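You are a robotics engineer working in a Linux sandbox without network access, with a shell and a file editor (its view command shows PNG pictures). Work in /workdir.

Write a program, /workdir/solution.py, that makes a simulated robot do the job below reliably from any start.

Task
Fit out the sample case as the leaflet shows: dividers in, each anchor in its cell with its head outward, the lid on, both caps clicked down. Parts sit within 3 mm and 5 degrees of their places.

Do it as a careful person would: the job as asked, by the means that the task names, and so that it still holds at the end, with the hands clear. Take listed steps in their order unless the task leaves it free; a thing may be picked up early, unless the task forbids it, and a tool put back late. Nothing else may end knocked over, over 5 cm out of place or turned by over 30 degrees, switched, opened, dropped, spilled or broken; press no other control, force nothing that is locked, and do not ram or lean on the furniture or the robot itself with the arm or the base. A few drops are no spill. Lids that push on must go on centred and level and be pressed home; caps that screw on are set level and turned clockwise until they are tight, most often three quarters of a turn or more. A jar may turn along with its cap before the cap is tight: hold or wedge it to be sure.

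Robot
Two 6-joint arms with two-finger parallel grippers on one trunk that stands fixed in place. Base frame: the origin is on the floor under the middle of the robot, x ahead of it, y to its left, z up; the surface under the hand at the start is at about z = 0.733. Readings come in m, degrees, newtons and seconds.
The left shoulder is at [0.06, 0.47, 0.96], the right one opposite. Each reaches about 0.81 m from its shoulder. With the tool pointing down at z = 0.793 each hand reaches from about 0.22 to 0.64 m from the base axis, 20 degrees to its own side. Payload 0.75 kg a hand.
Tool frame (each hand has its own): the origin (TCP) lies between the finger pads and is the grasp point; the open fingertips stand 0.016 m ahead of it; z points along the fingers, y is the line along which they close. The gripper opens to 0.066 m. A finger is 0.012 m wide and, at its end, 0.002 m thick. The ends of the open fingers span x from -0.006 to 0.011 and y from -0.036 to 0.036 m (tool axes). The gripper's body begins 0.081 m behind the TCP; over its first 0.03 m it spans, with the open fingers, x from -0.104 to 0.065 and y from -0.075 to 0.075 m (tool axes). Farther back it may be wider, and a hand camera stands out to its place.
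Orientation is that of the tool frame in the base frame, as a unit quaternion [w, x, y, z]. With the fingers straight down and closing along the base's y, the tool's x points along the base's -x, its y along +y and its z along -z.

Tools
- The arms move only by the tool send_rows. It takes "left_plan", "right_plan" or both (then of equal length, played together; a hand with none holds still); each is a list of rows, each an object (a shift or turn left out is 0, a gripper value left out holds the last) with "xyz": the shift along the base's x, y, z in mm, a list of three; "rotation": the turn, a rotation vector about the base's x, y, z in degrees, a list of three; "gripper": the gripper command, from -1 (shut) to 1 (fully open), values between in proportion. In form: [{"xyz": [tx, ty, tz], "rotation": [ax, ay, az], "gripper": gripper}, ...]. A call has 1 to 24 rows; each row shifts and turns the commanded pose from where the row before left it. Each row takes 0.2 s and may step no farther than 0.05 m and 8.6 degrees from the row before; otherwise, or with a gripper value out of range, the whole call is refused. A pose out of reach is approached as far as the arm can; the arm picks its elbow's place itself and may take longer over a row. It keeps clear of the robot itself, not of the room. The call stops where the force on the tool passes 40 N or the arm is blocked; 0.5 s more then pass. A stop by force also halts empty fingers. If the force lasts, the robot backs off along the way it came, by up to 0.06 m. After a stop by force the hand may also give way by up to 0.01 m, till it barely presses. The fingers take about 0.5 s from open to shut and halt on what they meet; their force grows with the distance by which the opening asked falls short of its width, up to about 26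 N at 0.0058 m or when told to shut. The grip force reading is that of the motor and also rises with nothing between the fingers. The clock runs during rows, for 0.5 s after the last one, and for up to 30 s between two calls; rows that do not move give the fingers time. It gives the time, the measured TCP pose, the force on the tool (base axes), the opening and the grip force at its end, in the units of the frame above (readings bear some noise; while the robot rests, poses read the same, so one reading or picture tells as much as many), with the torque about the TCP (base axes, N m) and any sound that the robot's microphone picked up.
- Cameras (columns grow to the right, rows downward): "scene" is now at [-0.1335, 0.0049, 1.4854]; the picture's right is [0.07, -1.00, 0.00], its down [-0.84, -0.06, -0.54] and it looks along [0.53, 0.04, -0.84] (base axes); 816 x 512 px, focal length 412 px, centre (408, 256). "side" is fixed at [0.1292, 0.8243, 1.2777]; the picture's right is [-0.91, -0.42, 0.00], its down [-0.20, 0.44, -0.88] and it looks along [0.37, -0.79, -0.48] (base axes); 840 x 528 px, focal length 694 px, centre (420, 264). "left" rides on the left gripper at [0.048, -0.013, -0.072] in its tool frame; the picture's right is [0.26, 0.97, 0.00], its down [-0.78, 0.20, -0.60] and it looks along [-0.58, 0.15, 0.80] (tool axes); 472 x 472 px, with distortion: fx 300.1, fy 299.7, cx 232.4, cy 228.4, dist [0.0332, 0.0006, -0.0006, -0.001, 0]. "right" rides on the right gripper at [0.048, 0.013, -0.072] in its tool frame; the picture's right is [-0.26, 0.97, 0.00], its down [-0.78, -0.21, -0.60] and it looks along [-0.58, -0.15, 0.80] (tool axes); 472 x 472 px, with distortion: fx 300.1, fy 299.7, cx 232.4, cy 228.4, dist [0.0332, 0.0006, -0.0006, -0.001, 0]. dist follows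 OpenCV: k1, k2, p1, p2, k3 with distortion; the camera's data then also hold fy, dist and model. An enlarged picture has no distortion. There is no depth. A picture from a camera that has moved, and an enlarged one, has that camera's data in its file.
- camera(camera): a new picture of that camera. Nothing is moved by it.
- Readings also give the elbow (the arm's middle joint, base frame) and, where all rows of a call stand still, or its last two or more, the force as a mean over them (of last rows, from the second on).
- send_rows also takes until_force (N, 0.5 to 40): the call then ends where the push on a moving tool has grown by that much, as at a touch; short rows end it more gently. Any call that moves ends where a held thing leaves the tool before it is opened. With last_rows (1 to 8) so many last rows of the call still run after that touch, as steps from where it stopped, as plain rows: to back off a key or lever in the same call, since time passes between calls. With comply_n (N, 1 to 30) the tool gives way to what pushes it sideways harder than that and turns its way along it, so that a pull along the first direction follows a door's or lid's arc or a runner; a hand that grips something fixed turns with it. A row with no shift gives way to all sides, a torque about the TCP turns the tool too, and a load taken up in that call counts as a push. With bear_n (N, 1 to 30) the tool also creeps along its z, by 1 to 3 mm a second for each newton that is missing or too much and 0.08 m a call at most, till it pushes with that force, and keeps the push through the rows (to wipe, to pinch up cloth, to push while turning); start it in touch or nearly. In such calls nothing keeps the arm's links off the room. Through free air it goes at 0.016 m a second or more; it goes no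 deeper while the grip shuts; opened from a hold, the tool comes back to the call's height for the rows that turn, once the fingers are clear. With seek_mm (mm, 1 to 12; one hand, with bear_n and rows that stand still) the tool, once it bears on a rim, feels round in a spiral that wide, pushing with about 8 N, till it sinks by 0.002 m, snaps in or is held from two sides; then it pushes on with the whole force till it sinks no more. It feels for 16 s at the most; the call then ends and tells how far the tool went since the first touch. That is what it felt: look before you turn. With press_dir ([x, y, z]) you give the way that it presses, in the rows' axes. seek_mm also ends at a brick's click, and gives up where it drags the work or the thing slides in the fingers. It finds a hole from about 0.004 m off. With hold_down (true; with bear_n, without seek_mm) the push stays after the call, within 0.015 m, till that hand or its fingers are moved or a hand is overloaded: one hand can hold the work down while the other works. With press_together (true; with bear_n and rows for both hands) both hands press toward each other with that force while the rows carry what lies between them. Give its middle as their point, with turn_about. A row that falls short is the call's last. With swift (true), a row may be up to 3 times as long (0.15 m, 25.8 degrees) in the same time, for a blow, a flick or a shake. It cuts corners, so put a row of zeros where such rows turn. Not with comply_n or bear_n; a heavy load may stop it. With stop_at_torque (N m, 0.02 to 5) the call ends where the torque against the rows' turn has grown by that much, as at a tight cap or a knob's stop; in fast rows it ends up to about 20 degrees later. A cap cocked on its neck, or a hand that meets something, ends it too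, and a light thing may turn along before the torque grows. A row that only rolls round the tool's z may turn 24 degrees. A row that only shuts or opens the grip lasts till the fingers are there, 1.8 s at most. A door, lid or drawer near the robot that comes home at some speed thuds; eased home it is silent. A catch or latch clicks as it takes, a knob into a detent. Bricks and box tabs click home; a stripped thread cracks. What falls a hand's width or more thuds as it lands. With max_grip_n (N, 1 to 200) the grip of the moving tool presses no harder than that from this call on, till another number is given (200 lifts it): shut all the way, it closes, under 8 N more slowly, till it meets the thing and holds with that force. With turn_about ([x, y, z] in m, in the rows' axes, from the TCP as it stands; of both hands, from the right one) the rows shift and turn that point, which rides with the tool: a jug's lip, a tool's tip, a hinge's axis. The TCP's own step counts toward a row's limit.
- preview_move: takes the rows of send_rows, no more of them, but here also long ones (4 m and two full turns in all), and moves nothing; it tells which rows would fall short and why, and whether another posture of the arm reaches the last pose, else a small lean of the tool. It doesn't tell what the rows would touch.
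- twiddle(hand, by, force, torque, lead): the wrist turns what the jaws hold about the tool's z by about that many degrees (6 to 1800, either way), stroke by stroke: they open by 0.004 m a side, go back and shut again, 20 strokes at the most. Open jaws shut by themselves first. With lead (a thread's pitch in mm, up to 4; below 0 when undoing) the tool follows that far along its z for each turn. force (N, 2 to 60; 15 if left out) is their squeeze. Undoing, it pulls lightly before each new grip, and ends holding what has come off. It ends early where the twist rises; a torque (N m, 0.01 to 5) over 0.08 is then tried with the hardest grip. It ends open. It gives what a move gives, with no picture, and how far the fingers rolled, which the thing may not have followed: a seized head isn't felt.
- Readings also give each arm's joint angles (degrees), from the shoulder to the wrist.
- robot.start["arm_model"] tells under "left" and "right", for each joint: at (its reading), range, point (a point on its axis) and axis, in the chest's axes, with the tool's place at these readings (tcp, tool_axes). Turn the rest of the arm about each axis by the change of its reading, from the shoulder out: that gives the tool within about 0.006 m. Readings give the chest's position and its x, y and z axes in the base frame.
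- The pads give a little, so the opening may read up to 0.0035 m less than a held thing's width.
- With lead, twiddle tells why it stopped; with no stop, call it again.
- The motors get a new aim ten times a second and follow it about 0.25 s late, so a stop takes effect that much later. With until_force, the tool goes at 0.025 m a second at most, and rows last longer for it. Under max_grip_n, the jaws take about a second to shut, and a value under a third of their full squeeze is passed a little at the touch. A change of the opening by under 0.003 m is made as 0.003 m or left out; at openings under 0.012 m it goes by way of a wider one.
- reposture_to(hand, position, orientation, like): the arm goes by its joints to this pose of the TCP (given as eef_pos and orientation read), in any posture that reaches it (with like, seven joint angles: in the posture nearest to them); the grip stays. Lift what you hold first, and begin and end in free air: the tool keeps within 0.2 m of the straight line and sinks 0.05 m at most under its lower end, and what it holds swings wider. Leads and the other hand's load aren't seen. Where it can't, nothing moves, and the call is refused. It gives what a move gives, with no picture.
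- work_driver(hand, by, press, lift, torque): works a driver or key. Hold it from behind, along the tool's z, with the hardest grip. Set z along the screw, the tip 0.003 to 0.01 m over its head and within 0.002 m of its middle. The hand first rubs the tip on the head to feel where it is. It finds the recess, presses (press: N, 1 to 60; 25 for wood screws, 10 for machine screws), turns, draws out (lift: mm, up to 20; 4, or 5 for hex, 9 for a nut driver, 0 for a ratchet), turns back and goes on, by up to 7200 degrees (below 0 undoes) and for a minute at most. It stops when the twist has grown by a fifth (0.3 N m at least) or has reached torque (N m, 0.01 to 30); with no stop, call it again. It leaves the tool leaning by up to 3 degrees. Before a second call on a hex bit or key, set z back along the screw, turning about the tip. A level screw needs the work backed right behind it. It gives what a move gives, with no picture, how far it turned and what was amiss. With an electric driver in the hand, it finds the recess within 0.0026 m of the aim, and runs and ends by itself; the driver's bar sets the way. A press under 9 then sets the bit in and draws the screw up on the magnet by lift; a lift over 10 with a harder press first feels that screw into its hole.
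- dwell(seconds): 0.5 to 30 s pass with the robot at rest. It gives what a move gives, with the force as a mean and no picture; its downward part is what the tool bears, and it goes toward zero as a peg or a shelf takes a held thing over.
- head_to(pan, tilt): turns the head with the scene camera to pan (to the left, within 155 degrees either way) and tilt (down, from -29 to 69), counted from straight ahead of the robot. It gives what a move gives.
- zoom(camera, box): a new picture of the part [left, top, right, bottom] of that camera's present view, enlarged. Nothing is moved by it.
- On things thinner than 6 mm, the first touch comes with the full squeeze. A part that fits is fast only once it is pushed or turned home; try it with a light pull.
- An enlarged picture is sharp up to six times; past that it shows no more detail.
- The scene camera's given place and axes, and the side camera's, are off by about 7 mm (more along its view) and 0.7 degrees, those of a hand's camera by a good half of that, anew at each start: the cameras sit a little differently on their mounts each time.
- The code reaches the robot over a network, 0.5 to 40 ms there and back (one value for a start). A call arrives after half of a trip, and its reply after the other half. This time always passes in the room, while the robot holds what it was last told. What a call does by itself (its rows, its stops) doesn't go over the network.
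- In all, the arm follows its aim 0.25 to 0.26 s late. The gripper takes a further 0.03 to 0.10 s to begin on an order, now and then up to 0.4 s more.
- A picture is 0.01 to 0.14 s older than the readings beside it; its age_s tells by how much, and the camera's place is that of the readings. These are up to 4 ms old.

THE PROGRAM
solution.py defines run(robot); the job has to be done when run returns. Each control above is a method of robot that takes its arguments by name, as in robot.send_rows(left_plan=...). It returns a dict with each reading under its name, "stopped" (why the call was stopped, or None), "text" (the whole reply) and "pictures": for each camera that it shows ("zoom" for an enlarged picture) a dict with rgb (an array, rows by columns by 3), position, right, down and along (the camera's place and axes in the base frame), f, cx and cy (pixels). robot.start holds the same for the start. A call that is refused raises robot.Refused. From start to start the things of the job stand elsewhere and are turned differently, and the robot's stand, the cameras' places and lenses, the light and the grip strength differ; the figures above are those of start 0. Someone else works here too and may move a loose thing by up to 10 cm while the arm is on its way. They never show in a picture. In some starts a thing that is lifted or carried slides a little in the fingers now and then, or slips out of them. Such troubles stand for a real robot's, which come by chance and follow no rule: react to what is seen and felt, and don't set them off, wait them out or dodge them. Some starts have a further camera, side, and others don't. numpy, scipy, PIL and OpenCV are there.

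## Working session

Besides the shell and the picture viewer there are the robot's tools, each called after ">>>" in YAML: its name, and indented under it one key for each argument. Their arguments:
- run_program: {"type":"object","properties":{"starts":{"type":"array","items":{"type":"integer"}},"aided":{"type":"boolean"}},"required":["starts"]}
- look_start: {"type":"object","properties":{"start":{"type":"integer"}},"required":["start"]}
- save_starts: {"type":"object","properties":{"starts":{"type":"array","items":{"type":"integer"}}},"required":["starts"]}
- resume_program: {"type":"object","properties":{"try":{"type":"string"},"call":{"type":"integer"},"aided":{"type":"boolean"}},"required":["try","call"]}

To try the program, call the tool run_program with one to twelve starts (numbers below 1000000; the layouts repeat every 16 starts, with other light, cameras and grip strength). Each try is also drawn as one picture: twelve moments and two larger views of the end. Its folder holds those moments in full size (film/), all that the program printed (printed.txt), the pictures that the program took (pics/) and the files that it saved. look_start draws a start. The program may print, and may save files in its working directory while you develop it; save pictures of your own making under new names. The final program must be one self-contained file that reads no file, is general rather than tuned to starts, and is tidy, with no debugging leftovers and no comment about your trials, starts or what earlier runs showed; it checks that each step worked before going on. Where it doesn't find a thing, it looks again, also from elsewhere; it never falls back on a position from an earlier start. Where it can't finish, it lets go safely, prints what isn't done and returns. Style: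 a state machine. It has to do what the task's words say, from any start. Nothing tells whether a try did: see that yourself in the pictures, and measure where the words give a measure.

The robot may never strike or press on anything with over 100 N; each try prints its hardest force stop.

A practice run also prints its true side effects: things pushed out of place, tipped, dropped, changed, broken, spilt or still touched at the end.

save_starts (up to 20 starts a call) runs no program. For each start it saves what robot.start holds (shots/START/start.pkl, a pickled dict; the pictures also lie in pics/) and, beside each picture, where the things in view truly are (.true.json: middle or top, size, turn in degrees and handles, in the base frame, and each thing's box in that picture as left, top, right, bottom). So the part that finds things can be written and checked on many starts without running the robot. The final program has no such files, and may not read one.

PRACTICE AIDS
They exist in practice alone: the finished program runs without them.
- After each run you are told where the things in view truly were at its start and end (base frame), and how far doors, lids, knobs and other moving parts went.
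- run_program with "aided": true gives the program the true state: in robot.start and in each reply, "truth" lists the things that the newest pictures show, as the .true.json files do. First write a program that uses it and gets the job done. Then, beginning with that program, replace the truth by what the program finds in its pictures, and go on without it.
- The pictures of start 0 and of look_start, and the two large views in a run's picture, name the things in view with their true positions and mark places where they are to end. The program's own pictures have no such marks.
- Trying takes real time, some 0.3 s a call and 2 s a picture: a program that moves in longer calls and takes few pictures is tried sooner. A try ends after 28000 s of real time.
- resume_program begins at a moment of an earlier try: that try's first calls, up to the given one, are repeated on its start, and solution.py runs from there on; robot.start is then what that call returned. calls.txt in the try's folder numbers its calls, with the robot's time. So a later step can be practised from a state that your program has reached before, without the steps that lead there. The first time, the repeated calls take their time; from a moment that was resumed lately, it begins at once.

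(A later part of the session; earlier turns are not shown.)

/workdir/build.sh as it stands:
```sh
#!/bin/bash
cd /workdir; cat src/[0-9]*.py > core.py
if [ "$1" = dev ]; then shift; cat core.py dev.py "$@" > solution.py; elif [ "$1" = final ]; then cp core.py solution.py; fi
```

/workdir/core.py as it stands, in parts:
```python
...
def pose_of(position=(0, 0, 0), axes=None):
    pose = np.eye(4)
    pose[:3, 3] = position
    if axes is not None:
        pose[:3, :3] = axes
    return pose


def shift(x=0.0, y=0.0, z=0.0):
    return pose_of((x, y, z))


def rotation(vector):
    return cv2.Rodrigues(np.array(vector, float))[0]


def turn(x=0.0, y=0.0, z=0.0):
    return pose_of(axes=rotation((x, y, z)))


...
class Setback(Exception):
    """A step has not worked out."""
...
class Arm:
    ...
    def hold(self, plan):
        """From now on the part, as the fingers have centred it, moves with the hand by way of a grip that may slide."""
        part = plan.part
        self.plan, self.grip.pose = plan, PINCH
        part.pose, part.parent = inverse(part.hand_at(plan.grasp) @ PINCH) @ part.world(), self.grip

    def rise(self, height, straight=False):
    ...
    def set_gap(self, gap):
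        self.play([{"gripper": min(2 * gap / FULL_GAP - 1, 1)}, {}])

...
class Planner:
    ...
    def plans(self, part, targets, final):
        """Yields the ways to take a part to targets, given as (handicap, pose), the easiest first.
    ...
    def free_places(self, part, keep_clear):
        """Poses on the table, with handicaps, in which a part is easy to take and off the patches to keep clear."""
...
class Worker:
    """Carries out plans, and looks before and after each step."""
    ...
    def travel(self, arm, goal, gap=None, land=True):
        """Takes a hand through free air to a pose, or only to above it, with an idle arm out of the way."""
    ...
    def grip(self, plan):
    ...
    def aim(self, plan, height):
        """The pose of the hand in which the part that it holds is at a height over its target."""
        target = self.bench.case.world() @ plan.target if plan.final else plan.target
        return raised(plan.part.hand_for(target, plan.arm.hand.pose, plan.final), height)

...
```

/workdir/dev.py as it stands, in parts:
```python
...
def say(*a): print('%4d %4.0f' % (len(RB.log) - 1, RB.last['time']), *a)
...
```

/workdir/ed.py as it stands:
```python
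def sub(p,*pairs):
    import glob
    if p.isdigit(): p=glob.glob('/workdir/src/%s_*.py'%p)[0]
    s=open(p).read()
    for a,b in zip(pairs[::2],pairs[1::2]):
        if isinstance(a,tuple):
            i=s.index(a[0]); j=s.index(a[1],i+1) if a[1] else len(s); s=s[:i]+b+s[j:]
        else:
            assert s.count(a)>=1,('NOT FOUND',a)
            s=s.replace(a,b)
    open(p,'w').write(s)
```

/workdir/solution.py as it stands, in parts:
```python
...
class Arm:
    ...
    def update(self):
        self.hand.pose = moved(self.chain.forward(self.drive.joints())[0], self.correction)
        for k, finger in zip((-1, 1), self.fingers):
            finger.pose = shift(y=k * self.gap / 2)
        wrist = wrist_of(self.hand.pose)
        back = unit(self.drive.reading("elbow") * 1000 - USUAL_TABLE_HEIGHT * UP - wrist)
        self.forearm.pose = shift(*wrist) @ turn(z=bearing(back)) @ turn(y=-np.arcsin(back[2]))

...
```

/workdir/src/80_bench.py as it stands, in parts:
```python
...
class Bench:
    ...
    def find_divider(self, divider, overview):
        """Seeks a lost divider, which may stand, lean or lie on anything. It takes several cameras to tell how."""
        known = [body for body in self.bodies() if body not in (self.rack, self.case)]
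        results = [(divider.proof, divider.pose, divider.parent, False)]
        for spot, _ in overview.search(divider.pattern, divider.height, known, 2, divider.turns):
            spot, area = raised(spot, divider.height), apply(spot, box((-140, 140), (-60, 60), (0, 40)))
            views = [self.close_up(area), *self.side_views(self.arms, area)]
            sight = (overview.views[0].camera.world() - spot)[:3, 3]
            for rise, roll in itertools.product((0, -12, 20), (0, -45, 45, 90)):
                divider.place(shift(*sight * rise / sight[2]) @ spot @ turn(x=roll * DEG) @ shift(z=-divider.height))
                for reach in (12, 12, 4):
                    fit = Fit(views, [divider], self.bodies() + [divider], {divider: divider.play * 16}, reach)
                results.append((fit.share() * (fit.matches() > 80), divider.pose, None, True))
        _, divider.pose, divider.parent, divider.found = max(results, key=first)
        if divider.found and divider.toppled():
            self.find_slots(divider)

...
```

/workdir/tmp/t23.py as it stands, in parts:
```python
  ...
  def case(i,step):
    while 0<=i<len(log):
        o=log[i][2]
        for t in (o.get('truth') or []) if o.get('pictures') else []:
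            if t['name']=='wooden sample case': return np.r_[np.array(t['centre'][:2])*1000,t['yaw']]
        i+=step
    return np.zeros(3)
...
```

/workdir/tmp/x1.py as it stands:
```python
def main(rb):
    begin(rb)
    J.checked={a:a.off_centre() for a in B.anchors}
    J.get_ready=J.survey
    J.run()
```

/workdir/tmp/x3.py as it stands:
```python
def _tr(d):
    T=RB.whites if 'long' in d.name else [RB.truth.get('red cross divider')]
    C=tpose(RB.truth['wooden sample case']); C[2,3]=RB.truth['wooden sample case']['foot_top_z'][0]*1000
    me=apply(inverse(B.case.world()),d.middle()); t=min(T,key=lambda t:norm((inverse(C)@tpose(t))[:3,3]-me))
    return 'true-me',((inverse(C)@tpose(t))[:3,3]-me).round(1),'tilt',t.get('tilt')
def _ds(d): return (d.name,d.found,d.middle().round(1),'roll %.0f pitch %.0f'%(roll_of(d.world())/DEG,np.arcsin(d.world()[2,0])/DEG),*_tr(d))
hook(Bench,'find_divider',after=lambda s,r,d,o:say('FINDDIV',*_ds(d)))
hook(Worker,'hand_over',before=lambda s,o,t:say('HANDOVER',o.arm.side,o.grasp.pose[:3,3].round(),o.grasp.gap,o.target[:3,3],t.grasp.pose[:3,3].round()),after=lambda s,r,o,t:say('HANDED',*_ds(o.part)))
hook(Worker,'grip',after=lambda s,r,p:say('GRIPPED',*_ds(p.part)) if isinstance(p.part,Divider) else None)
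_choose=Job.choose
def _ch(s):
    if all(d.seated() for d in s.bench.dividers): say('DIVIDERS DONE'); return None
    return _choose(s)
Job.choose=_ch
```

```bash
cd /workdir; grep -v '  go ' runs/073_start341/printed.txt | cut -c1-190; ls runs/073_start341 | head -50 | tr '\n' ' '
```

```text
  20  552 FINDDIV long divider 3 True [ 380.8 -303.4   20.1] roll -91 pitch 0 true-me [0.  0.4 0.9] tilt 90
  20  552 SURVEY missing [] case [348.  40.] -89 True -89.0
  20  552 SEAT long divider 4 right [10. -0.] roll -0
  25  576 look r long divider 4 0.99 0.90 0.00 0.99 1.00 0.00 dh [-0.1 -0.4 -0.1 -0.1  0.1  0. ]
  28  578 look r long divider 4 0.86 0.89 0.00 1.00 1.00 0.00 dh [-0.1  0.2 -0.3  0.1 -0.2  0. ]
  29  580   gap 0 -> 1.9 32.8
  29  580 GRIPPED long divider 4 True [ 419.4 -301.    23.5] roll 0 pitch -0 true-me [-0.6  0.5  0.5] tilt 0
  35  588 look r long divider 4 0.90 0.94 0.95 1.00 1.00 1.00 dh [ 0.5  0.2  0.   0.1  0.3 -0. ] grip [-0.   0.1 -0.5 -0.6 -0.1  0.4]
  39  591 look r long divider 4 0.99 0.94 0.94 1.00 0.99 1.00 dh [-0.   0.4  0.4 -0.   0.  -0. ] grip [ 0.   0.1 -0.4 -0.5 -0.1  0.4]
  43  594 look r long divider 4 0.99 0.94 0.94 1.00 0.99 0.99 dh [ 0.  -0.  -0.3  0.   0.   0.1] grip [-0.1  0.1 -0.2 -0.6  0.1  0.4]
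  47  597 look r long divider 4 0.99 0.95 0.94 1.00 1.00 0.98 dh [-0.2  0.   0.4  0.1 -0.   0. ] grip [-0.1  0.1 -0.2 -0.7  0.2  0.3]
  47  597   sink (32.0, 25.0) [ 0.4  0.  26.5  0.2  0.  25.4]
  51  600 look r long divider 4 0.98 0.95 0.94 1.00 1.00 0.99 dh [ 0.   0.3 -0.  -0.1  0.   0. ] grip [-0.1  0.1 -0.2 -0.6  0.2  0.3]
  51  600   sink (20.0,) [ 0.4  0.5 21.9  0.7  0.5 21.9]
  55  605 look r long divider 4 0.99 0.96 0.94 1.00 0.99 1.00 dh [-0.  -0.1 -0.3 -0.2 -0.1 -0. ] grip [-0.7  0.1 -0.6 -0.6  0.3  0.3]
  55  605   sink (-1,) [ 0.2 -0.6  0.1 -0.3 -0.6  0. ]
  56  607   gap 15.9 -> 15.7 0.1
  60  609 look r long divider 4 0.98 0.94 0.95 0.99 0.98 0.99 dh [-0.3  0.3  0.1  0.  -0.1 -0. ]
  60  609 SEATED long divider 4 [ 0.6  0.1 -0.   0.6 -0.3  0. ] true [ 0.3 -0.   0.5] roll -1
  60  609 HANDOVER right [ 30. -10.  14.] 44 [310.   0. 210.] [-42.  -0.  32.]
  65  622 look r long divider 3 0.99 0.89 0.00 0.99 0.99 0.00 dh [-0.2 -1.2  0.2  0.9 -0.4 -0.1]
  69  626 look r long divider 3 0.95 0.95 0.00 0.99 0.99 0.00 dh [ 0.2  0.3 -0.3 -0.1  0.   0. ]
  70  628   gap 0 -> 27.8 32.9
  70  628 GRIPPED long divider 3 True [ 381.5 -303.5   20.7] roll -91 pitch 0 true-me [-0.4  0.6  0.3] tilt 90
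  75  637 look r long divider 3 0.93 0.94 0.00 0.94 0.98 0.00 dh [ 0.5  0.5 -0.2 -0.2 -0.1 -0.2] grip [-0.2  0.2 -0.4  0.4 -0.1  0. ]
  81  650 look l long divider 3 0.98 0.95 0.00 1.00 0.99 0.00 dh [-0.3  0.1  0.9 -0.1  0.1 -0.1]
  84  652 look l long divider 3 0.96 0.95 0.00 0.98 0.99 0.00 dh [ 0.3  0.1  0.7 -0.   0.1 -0. ]
  90  659 look l long divider 3 0.99 0.95 0.00 1.00 0.99 0.00 dh [-0.1 -0.2 -0.1  0.1  0.1  0.1]
  94  663 look l long divider 3 0.98 0.96 0.00 1.00 0.99 0.00 dh [-0.   0.1  0.4 -0.  -0.   0. ]
  95  664   gap 0 -> 2.2 32.5
  95  664 GRIPPED long divider 3 True [309.9  11.2 220.1] roll -45 pitch 0 true-me [-0.4  0.7 -0.1] tilt 45
  96  666   gap 45.0 -> 44.8 0.1
  97  668 HANDED long divider 3 True [309.9  11.2 219.5] roll -45 pitch 0 true-me [-0.4  0.6  0.5] tilt 45
  97  668 SEAT long divider 3 left [-21. -45.] roll -45
 105  686 look l long divider 3 0.97 0.97 0.94 1.00 1.00 0.99 dh [ 1.5 -0.  -1.7 -0.3  0.4  0. ] grip [ 0.2 -0.1  0.2  1.2  4.   0.4]
 109  690 look l long divider 3 0.98 0.98 0.94 1.00 1.00 1.00 dh [-1.2 -0.1  0.6  0.1 -0.2 -0.2] grip [0.  0.1 0.5 1.2 4.1 0.1]
 116  696 look l long divider 3 0.98 0.96 0.94 1.00 1.00 0.99 dh [ 0.   0.3 -0.2  0.  -0.1  0. ] grip [-0.   0.1  0.6  1.3  4.1  0.1]
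 120  700 look l long divider 3 0.93 0.95 0.94 1.00 1.00 1.00 dh [ 0.2  0.1  0.3 -0.1  0.1 -0.1] grip [0.  0.1 0.8 1.3 4.1 0. ]
 120  700   sink (32.0, 25.0) [ 1.1  0.2 25.1  0.4  0.2 25.3]
 124  705 look l long divider 3 0.91 0.95 0.94 1.00 1.00 0.97 dh [-0.3  0.   0.3 -0.  -0.  -0.1] grip [ 1.1  0.2 -0.1  1.4  3.9  0. ]
 124  705   sink (-1,) [ 1.2  0.8 -1.  -0.2  0.8  0.5]
 125  708   gap 16.2 -> 16.0 0.1
 129  710 look l long divider 3 0.98 0.95 0.95 1.00 0.99 0.98 dh [ 0.2  0.1 -0.1  0.1 -0.1  0.2]
 129  710 SEATED long divider 3 [ 0.2  0.5 -0.   0.2  0.3  0. ] true [-0.1  0.   0.5] roll -1
 129  710 DIVIDERS DONE
 129  710 RESULT undone ['gold eye anchor', 'gold hook anchor', 'gold dome anchor', 'gold stud anchor', 'gold countersunk anchor', 'silver eye anchor', 'silver hook anchor', 'silver dome anc
 129  710 END wall 223 cpu 38



                                                                                                                                                                                              
calls.txt film film.png log.pkl o0025.jpg o0028.jpg o0035.jpg o0039.jpg o0043.jpg o0047.jpg o0051.jpg o0055.jpg o0060.jpg o0065.jpg o0069.jpg o0075.jpg o0081.jpg o0084.jpg o0090.jpg o0094.jpg o0105.jpg o0109.jpg o0116.jpg o0120.jpg o0124.jpg o0129.jpg pics printed.txt solution.py 
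```

View /workdir/runs/073_start341/o0094.jpg

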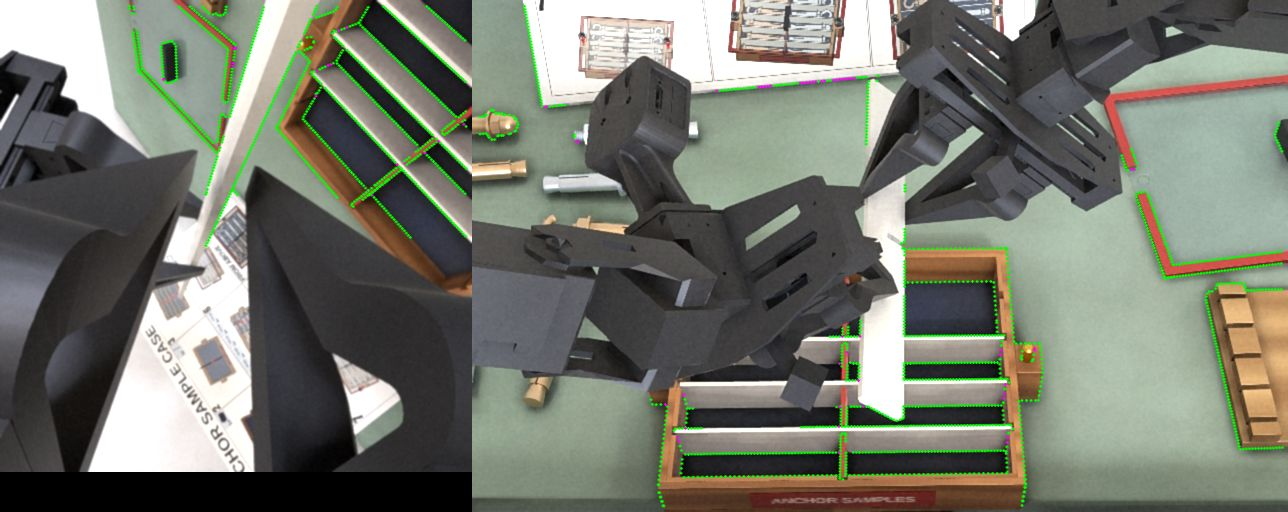

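```bash
cd /workdir && cat > tmp/x4.py <<'EOF'
_carry=Worker.carry; _drops=['table','edge','hover']
def _cr(s,plan,h):
    if plan.final and isinstance(plan.part,Divider) and _drops:
        k=_drops.pop(0); a=plan.arm
        _carry(s,plan,h) if k=='hover' else None
        if k!='hover':
            if not a.held: s.grip(plan); a.hold(plan); a.rise(25)
            if k=='table':
                pl=next(P.plans(plan.part,P.free_places(plan.part,[]),False)); s.travel(a,s.aim(pl,45))
            else:
                g=s.aim(plan,60); s.travel(a,shift(y=a.sign*70)@pose_of(g[:3,3],rotation((0,0,0.3))@g[:3,:3]))
        say('DROP',k); a.set_gap(14); a.set_gap(0); raise Setback('test drop')
    return _carry(s,plan,h)
Worker.carry=_cr
EOF
echo 'QUIET=1' > tmp/q.py; ./build.sh dev tmp/q.py tmp/common.py tmp/res.py tmp/x1.py tmp/x3.py tmp/x4.py
```

```text
(no output)
```

>>> resume_program:
  try: "072_start341"
  call: 401
  aided: true

```text
start 341: the program ran to its end; ended at 889 s after 249 calls; force stops 0; side effects: none; picture: runs/074_start341/film.png
truly, at the start (base frame, m): wooden sample case middle [0.495, 0.01, 0.759], turned -89.0 degrees; red cross divider middle [0.309, -0.305, 0.758], turned -87.0 degrees; white long divider middle [0.335, -0.304, 0.758], turned -87.0 degrees; white long divider middle [0.361, -0.303, 0.758], turned -87.0 degrees; white long divider middle [0.387, -0.301, 0.758], turned -87.0 degrees; white long divider middle [0.413, -0.3, 0.758], turned -87.0 degrees; gold countersunk anchor middle [0.537, 0.35, 0.744], turned 99.0 degrees; gold stud anchor middle [0.402, 0.216, 0.744], turned 81.0 degrees; gold dome anchor middle [0.587, 0.365, 0.745], turned -90.0 degrees; gold hook anchor middle [0.475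, 0.229, 0.745], turned 89.0 degrees; gold eye anchor middle [0.33, 0.405, 0.745], turned 89.0 degrees; silver countersunk anchor middle [0.419, 0.413, 0.744], turned -92.0 degrees; silver stud anchor middle [0.581, 0.219, 0.744], turned 98.0 degrees; silver dome anchor middle [0.347, 0.147, 0.745], turned -87.0 degrees; silver hook anchor middle [0.527, 0.234, 0.745], turned -90.0 degrees; silver eye anchor middle [0.47, 0.364, 0.745], turned 87.0 degrees
truly, at the end (base frame, m): wooden sample case middle [0.341, 0.047, 0.759], turned -90.0 degrees; red cross divider middle [0.341, 0.047, 0.755], turned 0.0 degrees; white long divider middle [0.287, 0.047, 0.755], turned -90.0 degrees; white long divider middle [0.323, 0.047, 0.755], turned -90.0 degrees; white long divider middle [0.359, 0.047, 0.755], turned 90.0 degrees; white long divider middle [0.395, 0.046, 0.755], turned -90.0 degrees; gold countersunk anchor middle [0.537, 0.35, 0.744], turned 99.0 degrees; gold stud anchor middle [0.375, 0.25, 0.744], turned -10.0 degrees; gold dome anchor middle [0.587, 0.365, 0.745], turned -90.0 degrees; gold hook anchor middle [0.475, 0.229, 0.745], turned 89.0 degrees; gold eye anchor middle [0.33, 0.405, 0.745], turned 89.0 degrees; silver countersunk anchor middle [0.419, 0.413, 0.744], turned -92.0 degrees; silver stud anchor middle [0.581, 0.219, 0.744], turned 98.0 degrees; silver dome anchor middle [0.366, 0.311, 0.745], turned 3.0 degrees; silver hook anchor middle [0.527, 0.234, 0.745], turned -90.0 degrees; silver eye anchor middle [0.47, 0.364, 0.745], turned 87.0 degrees
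```

```bash
cd /workdir; grep -v -E '  go |  sink|  gap [1-9]' runs/074_start341/printed.txt | cut -c1-150 | head -120
```

```text
  20  552 FINDDIV long divider 3 True [ 380.8 -303.4   20.1] roll -91 pitch 0 true-me [0.  0.5 0.9] tilt 90
  20  552 SURVEY missing [] case [348.  40.] -89 True -89.0
  20  552 SEAT long divider 4 right [10. -0.] roll -0
  25  577 look r long divider 4 0.98 0.90 0.00 0.99 0.99 0.00 dh [ 0.1 -0.2 -0.1 -0.   0.1  0. ]
  28  580 look r long divider 4 0.86 0.88 0.00 0.99 1.00 0.00 dh [-0.3 -0.2 -0.3 -0.  -0.1 -0. ]
  29  581   gap 0 -> 1.9 32.7
  29  581 GRIPPED long divider 4 True [ 419.4 -301.    23.5] roll 0 pitch -0 true-me [-0.6  0.6  0.5] tilt 0
  33  592 DROP table
  35  593   gap 0 -> 0.0 25.6
Setback: test drop.
  52  600 FINDDIV long divider 4 True [ 418.  -520.6   13.7] roll -0 pitch -0 true-me [-0.2  0.7  1.3] tilt 0
  52  600 SURVEY missing [] case [348.  40.] -89 True -89.0
  52  600 HANDOVER right [ 30. -10.  14.] 44 [310.   0. 210.] [-42.  -0.  32.]
  56  622 look r long divider 3 0.99 0.92 0.00 0.99 0.99 0.00 dh [ 0.2 -0.1  0.5  0.6 -0.1 -0. ]
  60  626 look r long divider 3 0.99 0.96 0.00 0.99 0.98 0.00 dh [ 0.   0.3 -0.   0.   0.1  0. ]
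  61  628   gap 0 -> 27.8 32.6
  61  628 GRIPPED long divider 3 True [ 381.5 -303.6   20.5] roll -91 pitch 0 true-me [-0.  -0.   0.5] tilt 90
  66  637 look r long divider 3 0.93 0.93 0.00 0.97 0.99 0.00 dh [ 0.4  1.  -0.5 -0.2 -0.2 -0.3] grip [ 0.8  0.2  0.3  0.2  0.  -0.3]
  72  650 look l long divider 3 0.96 0.97 0.00 0.99 0.99 0.00 dh [ 0.6  1.4  0.8  0.   0.2 -0.1]
  75  653 look l long divider 3 0.95 0.96 0.00 0.98 0.99 0.00 dh [ 0.1  0.   0.6 -0.   0.1  0. ]
  78  656 look l long divider 3 0.98 0.96 0.00 0.98 1.00 0.00 dh [-0.2 -0.1 -0.1 -0.   0.1  0.1]
  79  658   gap 0 -> 2.2 32.2
  79  658 GRIPPED long divider 3 True [309.   10.3 220.3] roll -44 pitch 0 true-me [-0.1  0.2 -0.3] tilt 44
  81  662 HANDED long divider 3 True [309.4  10.3 220. ] roll -44 pitch 0 true-me [-0.1 -0.2 -0. ] tilt 44
  81  662 SEAT long divider 3 left [-21. -44.] roll -44
  86  680 DROP edge
  88  682   gap 0 -> 0.0 25.1
Setback: test drop.
 104  686 FINDDIV long divider 3 False [376.3 113.4  79.3] roll 0 pitch -0 true-me [ 19.3   3.3 -29.3] tilt 0
 104  686 SURVEY missing ['long divider 3'] case [348.  40.] -89 True -89.0
 108  708 FINDDIV long divider 3 False [376.3 113.4  79.3] roll 0 pitch -0 true-me [ 19.3   3.3 -29.3] tilt 0
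 108  708 SEARCH left missing ['long divider 3']
 117  712 FINDDIV long divider 3 True [372.1 123.4  50.4] roll -0 pitch 1 true-me [29.3  7.3 -0.4] tilt 0
 117  712 SEARCH left missing []
 117  712 SEAT long divider 3 left [1. 0.] roll -0
 123  730 look l long divider 3 0.97 0.91 0.89 0.94 0.73 0.70 dh [ 0.3 -0.4 -1.  -0.4 -0.1 -0. ]
 129  737 look l long divider 3 0.97 0.92 0.91 0.93 0.74 0.74 dh [-0.4  0.2  0.3  0.1  0.1 -0. ]
 133  741 look l long divider 3 0.98 0.93 0.91 0.96 0.76 0.76 dh [ 0.2 -0.4  0.1  0.  -0.  -0.1]
 137  744 look l long divider 3 0.98 0.93 0.91 0.97 0.80 0.76 dh [ 0.3  0.1  0.1 -0.1  0.1 -0. ]
 141  748 look l long divider 3 0.99 0.96 0.94 0.98 0.99 1.00 dh [ 0. -0.  0.  0.  0.  0.]
 145  752 look l long divider 3 1.00 0.96 0.93 1.00 0.99 0.99 dh [-0.2 -0.3 -0.   0.  -0.   0.1]
 146  755   gap 0 -> 1.9 33.2
 146  755 GRIPPED long divider 3 True [381.2  94.8  49.6] roll 1 pitch 0 true-me [ 0.4 -1.1  0.4] tilt 0
 152  760 look l long divider 3 0.97 0.95 0.93 1.00 0.99 1.00 dh [ 0.5  0.4 -0.3 -0.1  0.1 -0. ] grip [ 0.6  0.1 -0.4  0.6  0.2  0.1]
 153  764 DROP hover
 155  766   gap 0 -> 0.0 26.1
Setback: test drop.
 166  773 SURVEY missing [] case [348.  40.] -89 True -89.0
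 166  773 SEAT long divider 3 left [ 5. -0.] roll 0
 172  793 look l long divider 3 0.96 0.95 0.94 1.00 0.99 1.00 dh [-0.3  0.1  0.   0.8 -0.   0.1]
 176  797 look l long divider 3 0.96 0.94 0.94 1.00 0.99 1.00 dh [-0.1  0.1 -0.  -0.   0.  -0.1]
 181  802 look l long divider 3 0.96 0.94 0.94 1.00 0.99 1.00 dh [-0.1  0.1  0.1  0.   0.   0. ]
 182  805   gap 0 -> 1.9 33.0
 182  805 GRIPPED long divider 3 True [366.5  40.6  34.8] roll 1 pitch 5 true-me [ 0.2 -0.2  0.2] tilt 6
 188  810 look l long divider 3 0.95 0.94 0.94 0.98 0.99 0.97 dh [ 0.9 -0.6 -0.7  0.   0.1  0. ] grip [-0.9  0.2 -0.3 -0.   0.2  0.2]
 192  814 look l long divider 3 0.95 0.95 0.94 0.98 1.00 1.00 dh [-0.5  0.3  0.4 -0.1 -0.2 -0.1] grip [-0.4  0.2 -0.5 -0.1  0.1  0.1]
 197  819 look l long divider 3 0.96 0.95 0.94 0.98 0.99 1.00 dh [-0.5  0.3 -0.1  0.   0.   0.1] grip [-0.3  0.1 -0.7 -0.   0.   0.1]
 201  822 look l long divider 3 0.97 0.96 0.95 0.98 1.00 1.00 dh [-0.3  0.  -0.   0.1 -0.1 -0.1] grip [-0.3  0.1 -0.7 -0.   0.1 -0. ]
 205  827 look l long divider 3 0.96 0.95 0.95 1.00 0.97 1.00 dh [ 0.1 -0.3  0.5 -0.1  0.   0. ] grip [-0.7  0.1 -0.8  0.  -0.   0. ]
 210  832 look l long divider 3 0.96 0.95 0.95 0.99 0.97 0.99 dh [ 0.3  0.5  0.1  0.   0.  -0. ]
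 210  832 SEATED long divider 3 [-0.4  0.2  0.  -0.4  0.2 -0. ] true [0.  0.  0.5] roll 0
 210  832 SEAT long divider 4 right [20. -0.] roll -0
 216  851 look r long divider 4 0.99 0.93 0.00 0.99 0.98 0.00 dh [ 0.7 -0.5 -0.1 -0.3 -0.1  0.1]
 219  853 look r long divider 4 1.00 0.94 0.00 1.00 0.99 0.00 dh [ 0.1  0.1 -0.1 -0.1 -0.   0. ]
 220  855   gap 0 -> 2.2 33.2
 220  855 GRIPPED long divider 4 True [ 418.  -520.5   13.9] roll 0 pitch 0 true-me [-0.1  2.9  1.1] tilt 0
 227  866 look r long divider 4 0.99 0.94 0.95 1.00 1.00 0.97 dh [-0.3  1.  -0.2 -0.1  0.5 -0.1] grip [ 0.2  0.3  1.9  0.1 -3.   0.2]
 231  870 look r long divider 4 0.98 0.93 0.96 0.99 0.99 1.00 dh [ 0.2  0.5 -0.2 -0.2  0.1  0. ] grip [-0.   0.1  2.1  0.2 -2.9  0.2]
 236  875 look r long divider 4 0.98 0.94 0.96 0.99 0.99 0.99 dh [0.3 0.2 0.1 0.1 0.1 0.1] grip [-0.1  0.1  2.1  0.2 -2.8  0.2]
 240  879 look r long divider 4 0.92 0.94 0.96 0.99 0.99 1.00 dh [-0.1 -0.4 -0.  -0.   0.  -0.1] grip [-0.1  0.1  2.2  0.1 -2.9  0.3]
 244  884 look r long divider 4 0.98 0.94 0.96 0.99 0.97 0.99 dh [-0.1  0.5  0.2 -0.   0.1  0.1] grip [-0.2  0.1  2.  -0.  -3.1  0.2]
 249  889 look r long divider 4 0.96 0.95 0.96 0.98 0.98 0.98 dh [ 0.1  0.   0.1 -0.3 -0.   0. ]
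 249  889 SEATED long divider 4 [-0.2  0.  -0.  -0.2 -0.3  0. ] true [1.  0.  0.5] roll -0
 249  889 DIVIDERS DONE
 249  889 RESULT undone ['gold eye anchor', 'gold hook anchor', 'gold dome anchor', 'gold stud anchor', 'gold countersunk anchor', 'silver eye anchor'
 249  889 END wall 394 cpu 114



                                                                                                                                                      
```

```bash
cd /workdir && sed -i 's/itertools.product((0, -12, 20), (0, -45, 45, 90))/itertools.product((4, -12, 20, 36), (0, -45, 45, 90))/' src/80_bench.py && cat > tmp/x4.py <<'EOF'
_carry=Worker.carry; _drops=['table','edge']
def _cr(s,plan,h):
    if plan.final and isinstance(plan.part,Divider) and _drops:
        k=_drops.pop(0); a=plan.arm
        if not a.held: s.grip(plan); a.hold(plan); a.rise(25)
        if k=='table':
            pl=next(P.plans(plan.part,[(c,p@turn(x=r)) for c,p in P.free_places(plan.part,[]) for r in (-0.4,0.4)],False)); s.travel(a,s.aim(pl,25))
        else:
            g=s.aim(plan,50); s.travel(a,shift(x=-25,y=a.sign*40)@pose_of(g[:3,3],rotation((0,0,0.3))@g[:3,:3])@turn(x=0.35))
        say('DROP',k); a.set_gap(40); a.rise(30); a.set_gap(0); raise Setback('test drop')
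    return _carry(s,plan,h)
Worker.carry=_cr
EOF
./build.sh dev tmp/q.py tmp/common.py tmp/res.py tmp/x1.py tmp/x3.py tmp/x4.py
```

```text
(no output)
```

>>> resume_program:
  try: "072_start341"
  call: 401
  aided: true

```text
start 341: the program ran to its end; ended at 910 s after 255 calls; force stops 0; side effects: none; picture: runs/075_start341/film.png
truly, at the start (base frame, m): wooden sample case middle [0.495, 0.01, 0.759], turned -89.0 degrees; red cross divider middle [0.309, -0.305, 0.758], turned -87.0 degrees; white long divider middle [0.335, -0.304, 0.758], turned -87.0 degrees; white long divider middle [0.361, -0.303, 0.758], turned -87.0 degrees; white long divider middle [0.387, -0.301, 0.758], turned -87.0 degrees; white long divider middle [0.413, -0.3, 0.758], turned -87.0 degrees; gold countersunk anchor middle [0.537, 0.35, 0.744], turned 99.0 degrees; gold stud anchor middle [0.402, 0.216, 0.744], turned 81.0 degrees; gold dome anchor middle [0.587, 0.365, 0.745], turned -90.0 degrees; gold hook anchor middle [0.475, 0.229, 0.745], turned 89.0 degrees; gold eye anchor middle [0.33, 0.405, 0.745], turned 89.0 degrees; silver countersunk anchor middle [0.419, 0.413, 0.744], turned -92.0 degrees; silver stud anchor middle [0.581, 0.219, 0.744], turned 98.0 degrees; silver dome anchor middle [0.347, 0.147, 0.745], turned -87.0 degrees; silver hook anchor middle [0.527, 0.234, 0.745], turned -90.0 degrees; silver eye anchor middle [0.47, 0.364, 0.745], turned 87.0 degrees
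truly, at the end (base frame, m): wooden sample case middle [0.344, 0.041, 0.759], turned -89.0 degrees; red cross divider middle [0.344, 0.041, 0.755], turned 1.0 degrees; white long divider middle [0.29, 0.04, 0.755], turned -89.0 degrees; white long divider middle [0.326, 0.04, 0.755], turned -89.0 degrees; white long divider middle [0.362, 0.041, 0.755], turned 91.0 degrees; white long divider middle [0.398, 0.042, 0.755], turned -89.0 degrees; gold countersunk anchor middle [0.537, 0.35, 0.744], turned 99.0 degrees; gold stud anchor middle [0.375, 0.25, 0.744], turned -10.0 degrees; gold dome anchor middle [0.587, 0.365, 0.745], turned -90.0 degrees; gold hook anchor middle [0.475, 0.229, 0.745], turned 89.0 degrees; gold eye anchor middle [0.33, 0.405, 0.745], turned 89.0 degrees; silver countersunk anchor middle [0.419, 0.413, 0.744], turned -92.0 degrees; silver stud anchor middle [0.581, 0.219, 0.744], turned 98.0 degrees; silver dome anchor middle [0.366, 0.311, 0.745], turned 3.0 degrees; silver hook anchor middle [0.527, 0.234, 0.745], turned -90.0 degrees; silver eye anchor middle [0.47, 0.364, 0.745], turned 87.0 degrees
```

```bash
cd /workdir; grep -v -E '  go |  sink|  gap [1-9]| look ' runs/075_start341/printed.txt | cut -c1-150 | head -70
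```

```text
  20  552 FINDDIV long divider 3 True [ 380.8 -303.4   20.1] roll -91 pitch 0 true-me [0.  0.5 0.9] tilt 90
  20  552 SURVEY missing [] case [348.  40.] -89 True -89.0
  20  552 SEAT long divider 4 right [10. -0.] roll -0
  29  583   gap 0 -> 1.9 32.7
  29  583 GRIPPED long divider 4 True [ 419.4 -301.1   23.5] roll 0 pitch -0 true-me [-0.7  0.5  0.5] tilt 0
  33  595 DROP table
  36  599   gap 0 -> 0.0 25.8
Setback: test drop.
  54  606 FINDDIV long divider 4 True [ 421.  -548.     0.5] roll 90 pitch 0 true-me [-0.6  0.8  1.5] tilt 90
  54  606 SURVEY missing [] case [348.  40.] -89 True -89.0
  54  606 HANDOVER right [ 30. -10.  14.] 44 [310.   0. 210.] [-42.  -0.  32.]
  68  638   gap 0 -> 27.8 32.8
  68  638 GRIPPED long divider 3 True [ 381.1 -303.9   20.4] roll -91 pitch 0 true-me [-0.3 -0.7  0.6] tilt 90
  88  670   gap 0 -> 2.2 32.7
  88  670 GRIPPED long divider 3 True [308.3  11.2 221.1] roll -44 pitch -0 true-me [-0.1 -0.1 -0.1] tilt 44
  90  674 HANDED long divider 3 True [308.1  10.5 220.8] roll -44 pitch -0 true-me [-0.8  0.1  0.2] tilt 44
  90  674 SEAT long divider 3 left [-21. -44.] roll -44
  96  692 DROP edge
  99  697   gap 0 -> 0.0 25.5
Setback: test drop.
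 116  701 FINDDIV long divider 3 True [350.   71.3  36.9] roll 89 pitch 1 true-me [-0.1  0.1  0.1] tilt 90
 116  701 SURVEY missing [] case [348.  40.] -89 True -89.0
 116  701 HANDOVER right [-75.  10.  14.] 44 [310.   0. 210.] [35.  0. 31.]
 134  743   gap 0 -> 27.8 32.9
 134  743 GRIPPED long divider 3 True [350.   71.6  36.9] roll 89 pitch 0 true-me [0.2 0.1 0.1] tilt 90
 155  772   gap 0 -> 1.9 33.5
 155  772 GRIPPED long divider 3 True [310.6  10.8 221.9] roll 45 pitch 0 true-me [-0.5 -0.3  0.1] tilt 45
 157  776 HANDED long divider 3 True [311.2  10.3 221.9] roll 45 pitch -0 true-me [-1.  -0.9  0.1] tilt 45
 157  776 SEAT long divider 3 left [ -0. -45.] roll 45
 186  812 SEATED long divider 3 [ 0.2 -0.2  0.   0.2 -0.1 -0. ] true [ 0.3 -0.   0.5] roll 1
 186  812 HANDOVER right [53. 14. 15.] 44 [310.   0. 210.] [-30.   0.  28.]
 197  831   gap 0 -> 27.8 32.6
 197  831 GRIPPED long divider 4 True [ 421.2 -547.8    0.5] roll 89 pitch 0 true-me [-0.5  2.4  1.5] tilt 90
 218  865   gap 0 -> 2.2 33.4
 218  865 GRIPPED long divider 4 True [311.   11.1 220.4] roll 46 pitch 0 true-me [-0.3  0.1  1.6] tilt 45
 220  869 HANDED long divider 4 True [311.2  11.2 220.4] roll 46 pitch 0 true-me [-0.1 -0.1  1.6] tilt 45
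 220  869 SEAT long divider 4 left [ 14. -46.] roll 46
 255  910 SEATED long divider 4 [-0.7 -0.1  0.  -0.7 -0.1 -0. ] true [-0.1  0.   0.5] roll -0
 255  910 DIVIDERS DONE
 255  910 RESULT undone ['gold eye anchor', 'gold hook anchor', 'gold dome anchor', 'gold stud anchor', 'gold countersunk anchor', 'silver eye anchor'
 255  910 END wall 416 cpu 92



                                                                                                                                                      
```

```bash
cd /workdir && cat > tmp/e1.py <<'EOF'
from ed import sub
sub('80', '''        for arm in (arm for arm in arms if arm.calibrated):
            arm.update()''', '''        for arm in arms:
            arm.update()''',
'''        for divider in (divider for divider in self.dividers if not divider.found):
            self.find_divider''', '''        for divider in (divider for divider in self.dividers if not divider.found and self.calibrated()):
            self.find_divider''',
'''        if self.case.found and all(arm.calibrated for arm in self.arms):''', '''        if self.case.found and self.calibrated():''',
'''    def found(self):
''', '''    def calibrated(self):
        return all(arm.calibrated for arm in self.arms)

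    def found(self):
''',
'''                part.found = part.parent is not self.case
''', '''                if part.parent is self.case or part.parent is None and isinstance(part, Divider):
                    part.found = False
''')
sub('90', 'if not all(arm.calibrated for arm in self.arms):', 'if not self.bench.calibrated():')
EOF
./py tmp/e1.py; ./build.sh final; ./py tmp/unused.py; wc -l solution.py; cp solution.py tmp/final_v2.py; rm -rf tmp/src_076; cp -r src tmp/src_076; df -h /workdir | tail -1; cat off.py
```

```text
[]
attrs never read {'__doc__'}
grasps 1299 {'final'}
suits 1303 {'leeway', 'hand'}
hand_for 1310 {'final'}
grasps 1323 {'final'}
grasps 1374 {'final'}
grasps 1488 {'final'}
120
[]
2790 solution.py
/dev/vda        252G   33G   50G  40% /
"""lines: start cx cy yaw  then 10 x,y pairs in the reply's order (gold cs,stud,dome,hook,eye; silver ...)"""
import sys,numpy as np
np.set_printoptions(precision=1,suppress=True,linewidth=200)
for l in sys.stdin:
    v=[float(x) for x in l.split()]
    if not v: continue
    P=np.array(v[4:]).reshape(10,2)-v[1:3]
    want=np.array([[s*55.5,y] for s in(-1,1) for y in(-72,-36,0,36,72)])
    best=None
    for a in np.radians(v[3]+np.linspace(-.5,.5,11)):
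        R=np.array([[np.cos(a),-np.sin(a)],[np.sin(a),np.cos(a)]]); d=P@R-want
        if best is None or np.abs(d).sum()<np.abs(best).sum(): best=d
    print(int(v[0]),'max %.1f'%np.linalg.norm(best,axis=1).max(),np.linalg.norm(best,axis=1))
```

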